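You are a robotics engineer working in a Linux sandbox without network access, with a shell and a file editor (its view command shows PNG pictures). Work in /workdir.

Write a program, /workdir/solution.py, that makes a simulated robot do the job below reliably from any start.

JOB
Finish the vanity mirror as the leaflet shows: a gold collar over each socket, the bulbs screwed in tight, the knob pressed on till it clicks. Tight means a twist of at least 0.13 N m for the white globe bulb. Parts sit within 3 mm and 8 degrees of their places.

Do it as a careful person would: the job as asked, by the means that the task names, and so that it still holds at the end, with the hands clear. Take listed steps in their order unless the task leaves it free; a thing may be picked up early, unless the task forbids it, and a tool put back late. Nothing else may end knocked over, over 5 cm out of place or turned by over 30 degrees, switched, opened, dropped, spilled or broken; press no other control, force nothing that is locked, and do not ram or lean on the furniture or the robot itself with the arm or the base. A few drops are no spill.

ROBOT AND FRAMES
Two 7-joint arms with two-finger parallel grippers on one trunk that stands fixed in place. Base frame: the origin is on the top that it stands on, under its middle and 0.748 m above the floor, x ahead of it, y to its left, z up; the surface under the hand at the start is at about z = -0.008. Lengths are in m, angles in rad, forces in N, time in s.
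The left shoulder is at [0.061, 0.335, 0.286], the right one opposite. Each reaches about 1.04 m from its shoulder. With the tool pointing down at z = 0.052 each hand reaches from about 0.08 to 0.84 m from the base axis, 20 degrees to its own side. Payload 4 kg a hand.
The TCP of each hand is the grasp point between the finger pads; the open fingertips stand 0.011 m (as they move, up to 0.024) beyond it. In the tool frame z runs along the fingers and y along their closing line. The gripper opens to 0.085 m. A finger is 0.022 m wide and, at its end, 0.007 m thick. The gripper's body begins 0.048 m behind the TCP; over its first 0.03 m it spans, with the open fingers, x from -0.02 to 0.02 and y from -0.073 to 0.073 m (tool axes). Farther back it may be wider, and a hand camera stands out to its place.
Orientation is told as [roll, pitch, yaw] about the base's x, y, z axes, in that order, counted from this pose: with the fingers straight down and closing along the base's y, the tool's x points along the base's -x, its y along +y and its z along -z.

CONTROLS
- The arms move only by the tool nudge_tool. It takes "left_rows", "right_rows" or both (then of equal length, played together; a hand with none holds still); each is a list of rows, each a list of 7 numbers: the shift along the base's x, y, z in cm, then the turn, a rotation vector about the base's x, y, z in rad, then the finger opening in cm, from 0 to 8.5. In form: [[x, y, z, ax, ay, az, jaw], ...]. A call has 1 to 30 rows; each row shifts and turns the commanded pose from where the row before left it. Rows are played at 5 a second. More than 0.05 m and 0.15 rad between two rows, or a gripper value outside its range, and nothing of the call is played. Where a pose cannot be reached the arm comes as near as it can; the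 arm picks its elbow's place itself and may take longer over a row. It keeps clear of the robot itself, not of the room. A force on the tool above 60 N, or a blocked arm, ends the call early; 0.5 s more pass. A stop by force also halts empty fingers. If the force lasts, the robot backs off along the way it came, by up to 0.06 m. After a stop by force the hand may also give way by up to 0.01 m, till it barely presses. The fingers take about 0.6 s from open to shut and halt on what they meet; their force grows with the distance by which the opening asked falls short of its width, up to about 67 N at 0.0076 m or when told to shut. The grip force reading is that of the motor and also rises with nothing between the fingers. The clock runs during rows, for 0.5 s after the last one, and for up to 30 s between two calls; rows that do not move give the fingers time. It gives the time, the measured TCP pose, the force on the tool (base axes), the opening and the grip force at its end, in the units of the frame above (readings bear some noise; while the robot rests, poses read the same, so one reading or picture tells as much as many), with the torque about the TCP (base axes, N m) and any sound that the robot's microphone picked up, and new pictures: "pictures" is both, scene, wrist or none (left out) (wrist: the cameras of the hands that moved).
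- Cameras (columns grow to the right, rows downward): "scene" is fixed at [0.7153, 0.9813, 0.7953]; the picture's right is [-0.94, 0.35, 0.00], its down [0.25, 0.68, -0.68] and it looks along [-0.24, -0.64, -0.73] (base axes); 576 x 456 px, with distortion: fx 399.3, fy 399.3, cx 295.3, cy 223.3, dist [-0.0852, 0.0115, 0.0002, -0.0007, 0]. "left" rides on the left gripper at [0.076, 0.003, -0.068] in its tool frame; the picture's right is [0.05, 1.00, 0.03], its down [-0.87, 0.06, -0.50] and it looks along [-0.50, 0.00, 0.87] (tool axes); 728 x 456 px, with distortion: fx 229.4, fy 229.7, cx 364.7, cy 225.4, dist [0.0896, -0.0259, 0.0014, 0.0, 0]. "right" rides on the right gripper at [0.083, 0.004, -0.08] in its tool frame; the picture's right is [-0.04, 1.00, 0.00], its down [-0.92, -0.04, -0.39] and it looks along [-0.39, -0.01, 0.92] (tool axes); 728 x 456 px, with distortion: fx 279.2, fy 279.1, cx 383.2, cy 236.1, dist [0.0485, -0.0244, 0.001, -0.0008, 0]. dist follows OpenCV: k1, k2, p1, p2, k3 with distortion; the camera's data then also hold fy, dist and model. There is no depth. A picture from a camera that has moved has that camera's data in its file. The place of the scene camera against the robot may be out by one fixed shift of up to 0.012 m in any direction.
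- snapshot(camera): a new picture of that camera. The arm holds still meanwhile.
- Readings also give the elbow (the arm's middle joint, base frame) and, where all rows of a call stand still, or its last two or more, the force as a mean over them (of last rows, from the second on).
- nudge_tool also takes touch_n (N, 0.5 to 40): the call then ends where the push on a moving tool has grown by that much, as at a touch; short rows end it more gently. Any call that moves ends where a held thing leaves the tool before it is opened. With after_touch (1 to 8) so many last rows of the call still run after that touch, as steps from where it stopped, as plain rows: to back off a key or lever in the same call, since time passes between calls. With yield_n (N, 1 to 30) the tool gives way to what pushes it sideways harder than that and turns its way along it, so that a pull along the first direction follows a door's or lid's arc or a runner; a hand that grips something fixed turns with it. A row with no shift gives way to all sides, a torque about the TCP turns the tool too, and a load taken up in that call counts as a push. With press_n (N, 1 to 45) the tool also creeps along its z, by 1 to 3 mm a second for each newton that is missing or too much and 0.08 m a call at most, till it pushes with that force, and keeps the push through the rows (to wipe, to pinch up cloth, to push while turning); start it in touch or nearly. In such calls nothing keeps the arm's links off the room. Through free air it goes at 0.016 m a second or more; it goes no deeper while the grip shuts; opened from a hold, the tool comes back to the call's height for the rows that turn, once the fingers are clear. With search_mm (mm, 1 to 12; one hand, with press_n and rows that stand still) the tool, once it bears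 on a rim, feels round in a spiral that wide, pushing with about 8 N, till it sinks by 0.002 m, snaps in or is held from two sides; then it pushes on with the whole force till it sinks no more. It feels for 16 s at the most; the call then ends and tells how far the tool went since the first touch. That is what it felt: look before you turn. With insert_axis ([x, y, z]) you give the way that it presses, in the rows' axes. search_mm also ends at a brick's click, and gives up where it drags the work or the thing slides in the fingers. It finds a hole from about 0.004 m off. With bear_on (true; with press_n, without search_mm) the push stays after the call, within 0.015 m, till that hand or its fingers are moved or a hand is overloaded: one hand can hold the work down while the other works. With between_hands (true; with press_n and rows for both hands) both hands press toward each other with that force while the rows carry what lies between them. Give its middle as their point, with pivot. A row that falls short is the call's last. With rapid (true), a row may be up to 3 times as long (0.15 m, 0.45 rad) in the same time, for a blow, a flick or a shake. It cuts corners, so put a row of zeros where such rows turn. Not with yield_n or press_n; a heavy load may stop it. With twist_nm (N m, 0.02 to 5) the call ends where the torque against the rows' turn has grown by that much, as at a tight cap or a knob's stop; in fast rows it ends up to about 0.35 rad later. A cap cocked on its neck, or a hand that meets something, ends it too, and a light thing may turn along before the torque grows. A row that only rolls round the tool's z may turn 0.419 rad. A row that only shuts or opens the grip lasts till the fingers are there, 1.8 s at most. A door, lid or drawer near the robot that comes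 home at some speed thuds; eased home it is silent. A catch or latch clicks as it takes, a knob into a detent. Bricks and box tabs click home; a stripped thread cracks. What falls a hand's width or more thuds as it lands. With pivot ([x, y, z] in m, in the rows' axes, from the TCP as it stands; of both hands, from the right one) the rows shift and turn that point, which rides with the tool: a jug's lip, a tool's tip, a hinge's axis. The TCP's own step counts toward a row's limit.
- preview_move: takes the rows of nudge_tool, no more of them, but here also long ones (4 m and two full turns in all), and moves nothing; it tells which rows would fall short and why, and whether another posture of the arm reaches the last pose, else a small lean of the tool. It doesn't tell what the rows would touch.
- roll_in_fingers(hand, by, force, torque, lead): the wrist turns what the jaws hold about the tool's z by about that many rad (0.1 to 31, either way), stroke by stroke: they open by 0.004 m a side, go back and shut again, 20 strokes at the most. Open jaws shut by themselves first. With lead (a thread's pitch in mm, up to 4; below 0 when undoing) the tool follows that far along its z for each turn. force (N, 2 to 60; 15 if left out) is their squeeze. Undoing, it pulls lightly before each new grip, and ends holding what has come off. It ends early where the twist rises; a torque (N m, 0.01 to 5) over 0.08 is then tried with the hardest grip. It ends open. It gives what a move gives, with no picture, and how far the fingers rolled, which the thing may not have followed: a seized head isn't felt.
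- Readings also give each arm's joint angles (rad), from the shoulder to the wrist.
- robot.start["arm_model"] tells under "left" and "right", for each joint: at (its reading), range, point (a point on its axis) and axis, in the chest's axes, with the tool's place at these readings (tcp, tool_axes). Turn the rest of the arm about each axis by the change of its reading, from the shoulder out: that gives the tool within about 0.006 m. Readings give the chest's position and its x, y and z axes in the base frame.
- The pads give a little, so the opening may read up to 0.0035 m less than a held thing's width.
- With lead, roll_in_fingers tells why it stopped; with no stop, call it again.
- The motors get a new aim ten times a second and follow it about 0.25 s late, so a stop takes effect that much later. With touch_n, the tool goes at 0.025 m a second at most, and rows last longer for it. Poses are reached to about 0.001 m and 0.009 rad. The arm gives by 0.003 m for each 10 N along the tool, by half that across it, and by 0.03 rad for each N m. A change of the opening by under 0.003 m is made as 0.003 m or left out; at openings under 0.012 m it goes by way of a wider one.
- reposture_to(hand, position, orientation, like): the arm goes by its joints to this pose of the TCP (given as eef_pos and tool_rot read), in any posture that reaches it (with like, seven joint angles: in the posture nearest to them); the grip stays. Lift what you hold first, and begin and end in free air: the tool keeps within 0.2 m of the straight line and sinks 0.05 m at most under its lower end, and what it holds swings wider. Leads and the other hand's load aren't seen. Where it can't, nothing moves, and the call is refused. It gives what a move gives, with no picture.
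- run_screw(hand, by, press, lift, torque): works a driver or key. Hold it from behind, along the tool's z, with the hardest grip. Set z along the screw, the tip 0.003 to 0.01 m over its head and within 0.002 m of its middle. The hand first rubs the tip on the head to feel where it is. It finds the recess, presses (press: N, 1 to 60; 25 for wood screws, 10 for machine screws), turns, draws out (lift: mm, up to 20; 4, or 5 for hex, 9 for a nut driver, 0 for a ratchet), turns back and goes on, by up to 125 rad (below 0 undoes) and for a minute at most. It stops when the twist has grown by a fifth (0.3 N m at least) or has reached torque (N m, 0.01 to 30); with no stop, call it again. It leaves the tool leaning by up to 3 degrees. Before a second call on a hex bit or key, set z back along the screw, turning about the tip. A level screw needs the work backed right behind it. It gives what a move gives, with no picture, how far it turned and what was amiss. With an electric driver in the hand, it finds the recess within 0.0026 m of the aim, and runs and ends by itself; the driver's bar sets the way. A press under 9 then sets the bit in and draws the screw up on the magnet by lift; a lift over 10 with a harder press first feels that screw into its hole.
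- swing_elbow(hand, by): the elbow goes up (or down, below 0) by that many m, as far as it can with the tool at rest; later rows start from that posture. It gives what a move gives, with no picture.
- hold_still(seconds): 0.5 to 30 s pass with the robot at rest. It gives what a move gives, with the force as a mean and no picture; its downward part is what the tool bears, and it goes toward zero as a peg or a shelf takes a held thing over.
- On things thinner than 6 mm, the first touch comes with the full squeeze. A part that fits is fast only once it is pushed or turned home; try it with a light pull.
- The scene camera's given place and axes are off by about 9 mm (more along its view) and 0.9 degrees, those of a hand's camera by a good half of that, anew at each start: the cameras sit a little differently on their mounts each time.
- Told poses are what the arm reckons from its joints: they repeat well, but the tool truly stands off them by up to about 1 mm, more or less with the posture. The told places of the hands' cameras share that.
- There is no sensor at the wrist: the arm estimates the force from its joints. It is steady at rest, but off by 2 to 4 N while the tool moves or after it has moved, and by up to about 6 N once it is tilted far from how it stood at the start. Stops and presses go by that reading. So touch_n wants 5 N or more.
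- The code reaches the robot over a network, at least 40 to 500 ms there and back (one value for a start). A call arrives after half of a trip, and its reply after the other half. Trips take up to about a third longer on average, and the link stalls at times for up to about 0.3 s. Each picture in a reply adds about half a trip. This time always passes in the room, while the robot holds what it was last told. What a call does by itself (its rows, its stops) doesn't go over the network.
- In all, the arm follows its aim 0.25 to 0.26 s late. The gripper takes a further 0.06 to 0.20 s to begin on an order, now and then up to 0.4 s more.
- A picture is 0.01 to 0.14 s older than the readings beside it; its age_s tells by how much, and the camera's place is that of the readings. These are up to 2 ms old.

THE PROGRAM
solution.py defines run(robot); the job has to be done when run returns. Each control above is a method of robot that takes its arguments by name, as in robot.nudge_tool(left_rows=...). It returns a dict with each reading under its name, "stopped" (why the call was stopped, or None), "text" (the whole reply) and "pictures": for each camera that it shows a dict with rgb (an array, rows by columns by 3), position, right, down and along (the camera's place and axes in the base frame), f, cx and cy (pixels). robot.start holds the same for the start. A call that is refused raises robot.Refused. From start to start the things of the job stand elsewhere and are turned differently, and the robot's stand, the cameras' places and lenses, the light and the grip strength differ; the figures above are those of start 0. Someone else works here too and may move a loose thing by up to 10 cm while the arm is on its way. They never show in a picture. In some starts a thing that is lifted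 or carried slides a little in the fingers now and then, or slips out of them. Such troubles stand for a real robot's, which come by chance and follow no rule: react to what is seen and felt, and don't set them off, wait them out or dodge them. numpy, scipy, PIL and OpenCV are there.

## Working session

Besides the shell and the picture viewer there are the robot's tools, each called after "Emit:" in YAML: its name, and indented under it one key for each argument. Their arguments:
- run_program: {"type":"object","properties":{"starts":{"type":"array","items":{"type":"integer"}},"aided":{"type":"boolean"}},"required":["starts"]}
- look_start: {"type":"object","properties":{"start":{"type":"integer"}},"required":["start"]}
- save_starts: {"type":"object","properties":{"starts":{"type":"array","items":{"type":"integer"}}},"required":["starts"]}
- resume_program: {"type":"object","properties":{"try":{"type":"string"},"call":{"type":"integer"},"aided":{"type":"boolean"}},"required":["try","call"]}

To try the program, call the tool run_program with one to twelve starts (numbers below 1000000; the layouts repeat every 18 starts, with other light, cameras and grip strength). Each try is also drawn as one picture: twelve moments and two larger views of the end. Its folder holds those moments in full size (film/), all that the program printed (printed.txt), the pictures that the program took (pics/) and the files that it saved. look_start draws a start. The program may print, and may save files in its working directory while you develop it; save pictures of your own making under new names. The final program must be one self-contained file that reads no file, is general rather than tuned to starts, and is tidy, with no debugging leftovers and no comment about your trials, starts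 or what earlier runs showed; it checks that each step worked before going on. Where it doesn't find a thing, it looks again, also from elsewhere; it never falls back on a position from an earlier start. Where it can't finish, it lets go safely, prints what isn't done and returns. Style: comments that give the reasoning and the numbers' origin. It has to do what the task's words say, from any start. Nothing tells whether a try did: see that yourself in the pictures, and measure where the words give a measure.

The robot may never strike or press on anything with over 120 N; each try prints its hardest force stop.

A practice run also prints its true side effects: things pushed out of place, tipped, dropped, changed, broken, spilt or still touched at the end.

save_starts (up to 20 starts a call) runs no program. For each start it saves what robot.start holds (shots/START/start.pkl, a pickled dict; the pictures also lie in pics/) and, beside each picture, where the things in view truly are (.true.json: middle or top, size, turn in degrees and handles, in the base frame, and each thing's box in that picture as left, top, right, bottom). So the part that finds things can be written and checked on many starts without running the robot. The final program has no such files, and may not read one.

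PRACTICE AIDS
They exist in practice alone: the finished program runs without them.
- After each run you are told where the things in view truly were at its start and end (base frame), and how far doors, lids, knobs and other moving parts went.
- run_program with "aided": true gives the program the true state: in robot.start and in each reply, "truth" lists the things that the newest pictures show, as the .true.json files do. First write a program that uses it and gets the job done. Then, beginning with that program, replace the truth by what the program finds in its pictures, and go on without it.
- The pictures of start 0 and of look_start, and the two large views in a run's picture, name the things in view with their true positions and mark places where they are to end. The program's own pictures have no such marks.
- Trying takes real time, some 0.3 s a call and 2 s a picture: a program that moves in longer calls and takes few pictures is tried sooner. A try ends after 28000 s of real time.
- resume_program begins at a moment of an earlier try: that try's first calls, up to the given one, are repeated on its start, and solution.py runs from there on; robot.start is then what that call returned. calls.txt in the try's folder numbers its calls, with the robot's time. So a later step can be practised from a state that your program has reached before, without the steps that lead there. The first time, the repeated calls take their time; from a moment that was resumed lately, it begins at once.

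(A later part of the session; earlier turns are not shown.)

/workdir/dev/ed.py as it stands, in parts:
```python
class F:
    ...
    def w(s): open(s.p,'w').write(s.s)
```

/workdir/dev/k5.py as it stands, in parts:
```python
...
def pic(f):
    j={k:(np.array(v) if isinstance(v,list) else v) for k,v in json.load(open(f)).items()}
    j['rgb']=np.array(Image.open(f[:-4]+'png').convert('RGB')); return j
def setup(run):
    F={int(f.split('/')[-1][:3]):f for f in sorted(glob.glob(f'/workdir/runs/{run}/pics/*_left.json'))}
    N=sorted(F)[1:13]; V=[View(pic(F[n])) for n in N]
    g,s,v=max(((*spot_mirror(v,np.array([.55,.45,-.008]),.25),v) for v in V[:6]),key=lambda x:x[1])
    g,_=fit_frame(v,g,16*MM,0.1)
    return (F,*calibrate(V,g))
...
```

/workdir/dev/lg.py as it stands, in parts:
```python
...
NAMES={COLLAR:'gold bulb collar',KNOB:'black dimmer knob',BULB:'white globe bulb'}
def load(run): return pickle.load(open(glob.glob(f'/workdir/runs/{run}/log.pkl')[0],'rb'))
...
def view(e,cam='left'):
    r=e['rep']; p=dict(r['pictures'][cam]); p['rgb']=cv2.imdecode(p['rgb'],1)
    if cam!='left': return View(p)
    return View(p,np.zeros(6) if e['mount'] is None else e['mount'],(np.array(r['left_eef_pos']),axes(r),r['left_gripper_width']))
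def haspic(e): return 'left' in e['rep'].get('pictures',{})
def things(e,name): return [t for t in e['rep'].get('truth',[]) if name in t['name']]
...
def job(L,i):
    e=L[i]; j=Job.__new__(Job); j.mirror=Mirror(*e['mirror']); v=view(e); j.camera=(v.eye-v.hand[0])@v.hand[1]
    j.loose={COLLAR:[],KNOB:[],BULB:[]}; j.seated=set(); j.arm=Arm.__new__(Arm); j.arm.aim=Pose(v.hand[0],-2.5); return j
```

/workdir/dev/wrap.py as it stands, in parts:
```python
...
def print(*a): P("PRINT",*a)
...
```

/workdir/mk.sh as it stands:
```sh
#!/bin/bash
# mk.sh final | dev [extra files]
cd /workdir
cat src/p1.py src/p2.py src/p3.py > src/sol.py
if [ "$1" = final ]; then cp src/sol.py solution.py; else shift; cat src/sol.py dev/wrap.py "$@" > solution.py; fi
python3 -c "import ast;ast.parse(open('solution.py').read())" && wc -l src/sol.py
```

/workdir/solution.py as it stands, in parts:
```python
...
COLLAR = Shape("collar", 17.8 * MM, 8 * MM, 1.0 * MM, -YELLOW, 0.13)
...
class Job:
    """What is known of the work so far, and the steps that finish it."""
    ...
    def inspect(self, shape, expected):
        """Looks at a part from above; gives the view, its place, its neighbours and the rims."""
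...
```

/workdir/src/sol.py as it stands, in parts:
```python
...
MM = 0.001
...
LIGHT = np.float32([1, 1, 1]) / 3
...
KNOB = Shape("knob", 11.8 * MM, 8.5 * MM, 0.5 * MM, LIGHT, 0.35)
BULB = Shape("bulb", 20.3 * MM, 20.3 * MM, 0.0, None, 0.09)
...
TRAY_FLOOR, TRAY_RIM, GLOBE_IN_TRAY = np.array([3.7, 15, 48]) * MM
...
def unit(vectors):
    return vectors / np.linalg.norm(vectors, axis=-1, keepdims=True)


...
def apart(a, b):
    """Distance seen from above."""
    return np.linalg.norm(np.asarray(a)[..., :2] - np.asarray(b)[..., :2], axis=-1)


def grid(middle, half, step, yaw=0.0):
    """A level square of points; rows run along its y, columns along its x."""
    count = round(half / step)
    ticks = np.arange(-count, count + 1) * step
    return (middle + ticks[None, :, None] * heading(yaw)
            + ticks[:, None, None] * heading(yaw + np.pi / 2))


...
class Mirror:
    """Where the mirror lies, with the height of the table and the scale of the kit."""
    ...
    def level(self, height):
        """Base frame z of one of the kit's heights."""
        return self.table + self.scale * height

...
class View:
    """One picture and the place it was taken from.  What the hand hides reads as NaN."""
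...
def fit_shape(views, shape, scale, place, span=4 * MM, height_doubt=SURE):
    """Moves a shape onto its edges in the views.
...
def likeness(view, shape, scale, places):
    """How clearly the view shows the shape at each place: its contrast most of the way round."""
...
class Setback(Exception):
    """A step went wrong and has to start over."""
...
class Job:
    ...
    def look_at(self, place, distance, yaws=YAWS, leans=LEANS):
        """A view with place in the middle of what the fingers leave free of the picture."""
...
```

View /tmp/mv.png

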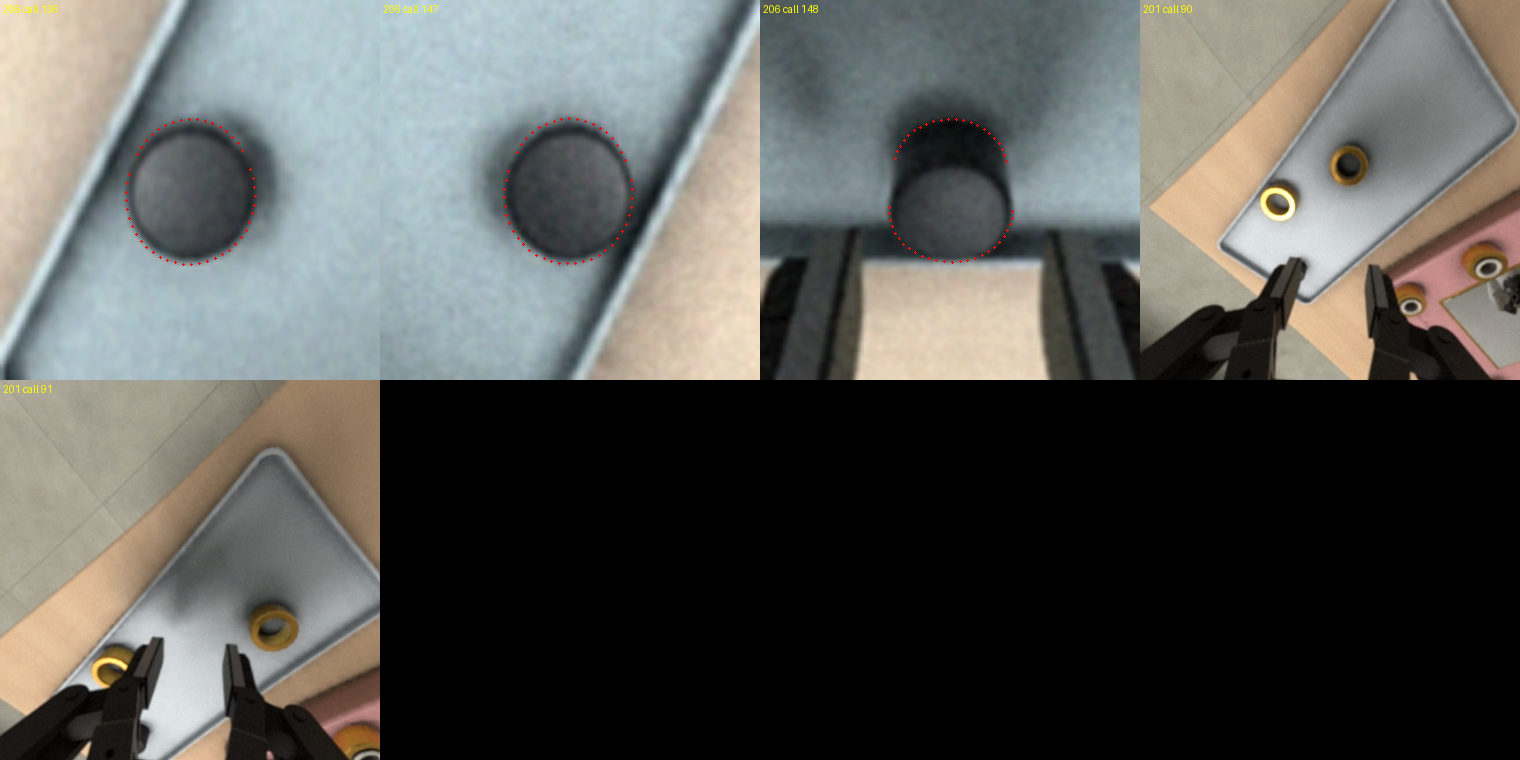

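View /workdir/runs/028_start205/film/11_1078s.png

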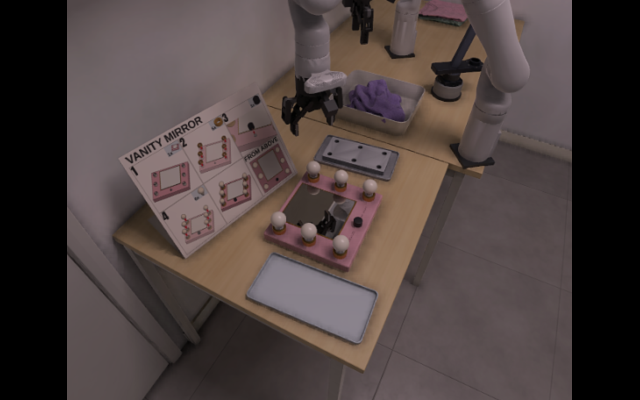

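```bash
cd /workdir/dev; cat par.sh f2.py h3.py; cat > k6.py <<'E'
from lg import *
rng=np.random.default_rng(0)
R={s:dict(t=[],f=[],l=[]) for s in NAMES}
for dd in sorted(glob.glob('/workdir/runs/'+sys.argv[1]+'*')):
    L=load(dd.split('/')[-1]); ov=[]
    for i,e in enumerate(L):
        if not haspic(e) or 'inspect' not in e['stack']: continue
        v=view(e); j=job(L,i); m=j.mirror
        aim=v.eye+v.hand[1]@(0.2*unit(np.array([-0.15,0,1])))
        allp=[(s,np.array(t['centre'])) for s in NAMES for t in things(e,NAMES[s])]
        if not allp: continue
        s,c=min(allp,key=lambda x:apart(x[1],aim))
        if apart(c,aim)>0.02: continue
        z=m.level(GLOBE_IN_TRAY if s is BULB else TRAY_FLOOR+s.half_height); c=np.r_[c[:2],z]
        p,sh=fit_shape([v],s,m.scale,np.r_[aim[:2],z] if apart(c,aim)<.006 else c)
        R[s]['t'].append(sh if apart(p,c)<.002 else 0); R[s]['l'].append(np.nanmax(likeness(v,s,m.scale,grid(c,.004,.002))))
        for _ in range(12 if s is not KNOB else 60):
            q=c+np.r_[rng.uniform(-.09,.09,2),0]
            if min(apart(q,o)-t.radius for t,o in allp)<s.radius: continue
            R[s]['f'].append(fit_shape([v],s,m.scale,q)[1])
np.set_printoptions(precision=2)
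for s,r in R.items():
    print(s.name,len(r['t']),'true share',np.percentile(r['t'],[0,2,10,50]),'likeness',np.percentile(r['l'],[0,2,10,50]),'| empty',len(r['f']),np.percentile(r['f'],[50,90,99,100]))
E
python3 k6.py "02[2345]" 2>&1 | grep -v Warn
```

```text
(OMP_NUM_THREADS=1 python3 "$@" 0 > /tmp/a 2>&1 & OMP_NUM_THREADS=1 python3 "$@" 1 >/tmp/b 2>&1; wait); cat /tmp/a /tmp/b | cut -c1-200 | tail -40
from lg import *
# regression of all logged surveys
n=0
for d in sorted(glob.glob(f'/workdir/runs/{sys.argv[1]}*'))[int(sys.argv[2])::2]:
    run=d.split('/')[-1]; L=load(run); P=[i for i,e in enumerate(L) if haspic(e)]; c=6 if run[:3]>'022' else 3
    I=[i for i in P if 'measure_mirror' in L[i]['stack']][-6-c:]; nxt=L[I[-1]+1]
    for i in I[:c]: L[i]['mount']=nxt['mount']; L[i]['mirror']=nxt['mirror']
    J=[i for i in P if 'survey' in L[i]['stack'] and not L[i]['rep']['stopped']][:30]
    for g in [I[:c]]+[J[k:k+c] for k in range(0,len(J)-c+1,c)]:
        E=[L[i] for i in g]; m=Mirror(*E[0]['mirror']); V=[view(e) for e in E]; s=''
        j=Job.__new__(Job); j.mirror=m; j.turned=np.full(6,30.); j.loose={COLLAR:[],KNOB:[],BULB:[]}
        TT={sh:[np.array(t['centre']) for e in E for t in things(e,nm) if 'tray' not in t['name']] for sh,nm in NAMES.items()}
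        j.seated={(sh,k) for sh in NAMES for k in ([None] if sh is KNOB else range(6)) if any(apart(t,j.seat(sh,k))<.01 for t in TT[sh])}
        parts=j.parts_in(V,m.point((0,0),0),.45)
        for sh,T in TT.items():
            s+=''.join(f' FALSE {sh.name} #{k}/{len(parts[sh])} {p*1e3}' for k,p in enumerate(parts[sh]) if not T or apart(T,p).min()>.02)
            n+=len(parts[sh]); s+=''.join({f' miss {sh.name}' for t in T if not m.covers(t) and not any(apart(p,t)<.014 for p in parts[sh]) and c==6})
        if s: print(run,g[0],s,flush=True)
import time;print(n,time.process_time())
from lg import *
# regression of the single inspect views
n=0
for d in sorted(glob.glob(f'/workdir/runs/{sys.argv[1]}*'))[int(sys.argv[2])::2]:
    run=d.split('/')[-1]; L=load(run); s=''
    for i,e in enumerate(L):
        if not(haspic(e) and 'inspect' in e['stack']) or e['rep']['stopped']: continue
        m=Mirror(*e['mirror']); v=view(e); n+=1
        j=Job.__new__(Job); j.mirror=m; j.turned=np.full(6,30.); j.loose={COLLAR:[],KNOB:[],BULB:[]}
        TT={sh:[np.array(t['centre']) for t in things(e,nm) if 'tray' not in t['name']] for sh,nm in NAMES.items()}
        j.seated={(sh,k) for sh in NAMES for k in ([None] if sh is KNOB else range(6)) if any(apart(t,j.seat(sh,k))<.01 for t in TT[sh])}
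        mid=v.eye+.2*v.hand[1]@unit(np.array([-.15,0,1])); parts=j.parts_in([v],mid,.13)
        for sh,T in TT.items():
            s+=''.join(f' F{i}{sh.name[0]}{apart(p,mid)*1e3:.0f}' for p in parts[sh] if not T or apart(T,p).min()>.02)
            s+=''.join({f' MISS{i}{sh.name[0]}{apart(t,mid)*1e3:.0f}' for t in T if not m.covers(t) and apart(t,mid)<.06 and not any(apart(p,t)<.014 for p in parts[sh])})
    if s: print(run[-3:],s,flush=True)
print(n)
collar 246 true share [0.   0.92 0.98 1.  ] likeness [0.62 0.63 0.67 0.77] | empty 1932 [0.   0.1  0.15 0.23]
knob 40 true share [0.   0.   0.96 1.  ] likeness [0.33 0.38 0.49 0.58] | empty 2273 [0.   0.15 0.27 0.38]
bulb 232 true share [0.   0.   0.98 1.  ] likeness [0.07 0.2  0.3  0.38] | empty 1726 [0.12 0.23 0.33 0.5 ]
```

```bash
cd /workdir/dev; cat > k7.py <<'E'
from lg import *
out=[]
for d in sorted(glob.glob('/workdir/runs/02[3457]*')):
    run=d.split('/')[-1]; L=load(run); P=[i for i,e in enumerate(L) if haspic(e)]
    I=[i for i in P if 'measure_mirror' in L[i]['stack']][-12:]; nxt=L[I[-1]+1]
    for i in I[:6]: L[i]['mount']=nxt['mount']
    m=Mirror(*nxt['mirror']); V=[view(L[i]) for i in I[:6]]
    c=np.array([t for i in I[:6] for t in things(L[i],'knob')][0]['centre'])
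    lk=[np.nanmax(likeness(v,KNOB,m.scale,grid(c,.004,.002))) for v in V if np.isfinite(likeness(v,KNOB,m.scale,c[None])[0])]
    k=int(np.ceil(max(2,len(lk)/2))); out.append(sorted(lk)[::-1][k-1])
np.set_printoptions(precision=2); print(np.sort(out))
from k5 import *
F,m,mount=setup('028_start206'); K=np.array([.556,.733,m.level(TRAY_FLOOR+KNOB.half_height)])
print('206',np.array([np.nanmax(likeness(View(pic(F[n]),mount),KNOB,m.scale,grid(K,.004,.002))) for n in sorted(F)[1:7]]))
E
python3 -W ignore k7.py
```

```text
[0.45 0.47 0.64 0.67 0.68 0.68 0.69 0.71 0.74 0.76 0.77 0.77 0.77 0.78 0.79 0.79 0.82 0.82 0.82 0.82 0.83 0.84 0.84 0.84 0.84 0.84 0.84 0.85 0.87 0.98]
206 [0.79  nan 0.78 0.56 0.5  0.56]
```

```bash
cd /workdir/dev; echo BEFORE; bash par.sh f2.py "02[45]" | grep -v -i warn; python3 - <<'E'
from ed import F
F('p3.py').r('''        view = self.look_at(expected, 0.2)
''','''        view, scale = self.look_at(expected, 0.2), self.mirror.scale
''').r('''        if place is None or apart(place, expected) > 15 * MM:
            raise Setback(f"the {shape.name} is not where it was seen")
''','''        if place is None or apart(place, expected) > 15 * MM:
            # Gleam or a dark rim may spoil its contrast.  Most of its outline will do instead,
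            # as chance edges bear out only about half.
            place, share = fit_shape([view], shape, scale, expected, 6 * MM)
            if share < 0.75:
                raise Setback(f"the {shape.name} is not where it was seen")
''').r('''        scale, middle = self.mirror.scale, np.r_[place[:2], self.mirror.level(TRAY_RIM)]
''','''        middle = np.r_[place[:2], self.mirror.level(TRAY_RIM)]
''').w()
F('p1.py').r('0.5 * MM, LIGHT, 0.35)','0.5 * MM, LIGHT, 0.3)').w()
E
cd ..; cat src/p1.py src/p2.py src/p3.py > src/sol.py; cd dev; echo AFTER; bash par.sh f2.py "02[45]" | grep -v -i warn; echo INSPECT; bash par.sh h3.py "02[45]" | grep -v -i warn
```

```text
BEFORE
024_start150 690  miss bulb
197 122.083329157
184 88.590790218
AFTER
024_start150 690  miss bulb
197 122.813343766
184 89.915648715
INSPECT
133
155  F68b144
122
```

```bash
cd /workdir/dev; sed -i 's/fit_shape(\[v\],s,m.scale,q)/fit_shape([v],s,m.scale,q,.006)/; s/<.006 else c)/<.006 else c,.006)/' k6.py; python3 -W ignore k6.py "02[45]"; cat > k8.py <<'E'
from k5 import *
for run,shape,calls,xy in (('028_start206',KNOB,(136,147),(.556,.733)),):
  F,m,mount=setup(run)
  for contrast in (0.3,0.9):
    object.__setattr__(shape,'contrast',contrast)
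    for n in calls:
      for off in (0.002,0.04):
        j=Job.__new__(Job); j.mirror=m; j.loose={COLLAR:[],KNOB:[],BULB:[]}; j.seated=set()
        j.look_at=lambda *a:View(pic(F[n]),mount)
        K=np.array([*xy,m.level(TRAY_FLOOR+shape.half_height)])
        try:
            _,p,_,w=j.inspect(shape,K+[off,-off,0]); print(contrast,n,off,(p-K)*1e3,'rims',(apart(w,p)-1)*1e3)
        except Setback as e: print(contrast,n,off,e)
E
python3 -W ignore k8.py; cd ..; ./mk.sh final; cp -r src src_v6; awk 'length>100' solution.py
```

```text
collar 118 true share [0.88 0.92 0.98 1.  ] likeness [0.62 0.63 0.66 0.75] | empty 903 [0.   0.1  0.17 0.27]
knob 20 true share [0.   0.36 0.98 1.  ] likeness [0.33 0.35 0.48 0.58] | empty 1132 [0.   0.15 0.35 0.4 ]
bulb 112 true share [0.   0.   0.96 1.  ] likeness [0.07 0.1  0.29 0.37] | empty 843 [0.15 0.25 0.35 0.42]
0.3 136 0.002 [ 0.  -0.3 -0. ] rims [12.1]
0.3 136 0.04 the knob is not where it was seen
0.3 147 0.002 [ 0.3  0.1 -0. ] rims [12.1]
0.3 147 0.04 the knob is not where it was seen
0.9 136 0.002 [ 0.  -0.3 -0. ] rims [12.1]
0.9 136 0.04 the knob is not where it was seen
0.9 147 0.002 [ 0.3  0.1 -0. ] rims [12.1]
0.9 147 0.04 the knob is not where it was seen
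1317 src/sol.py
```

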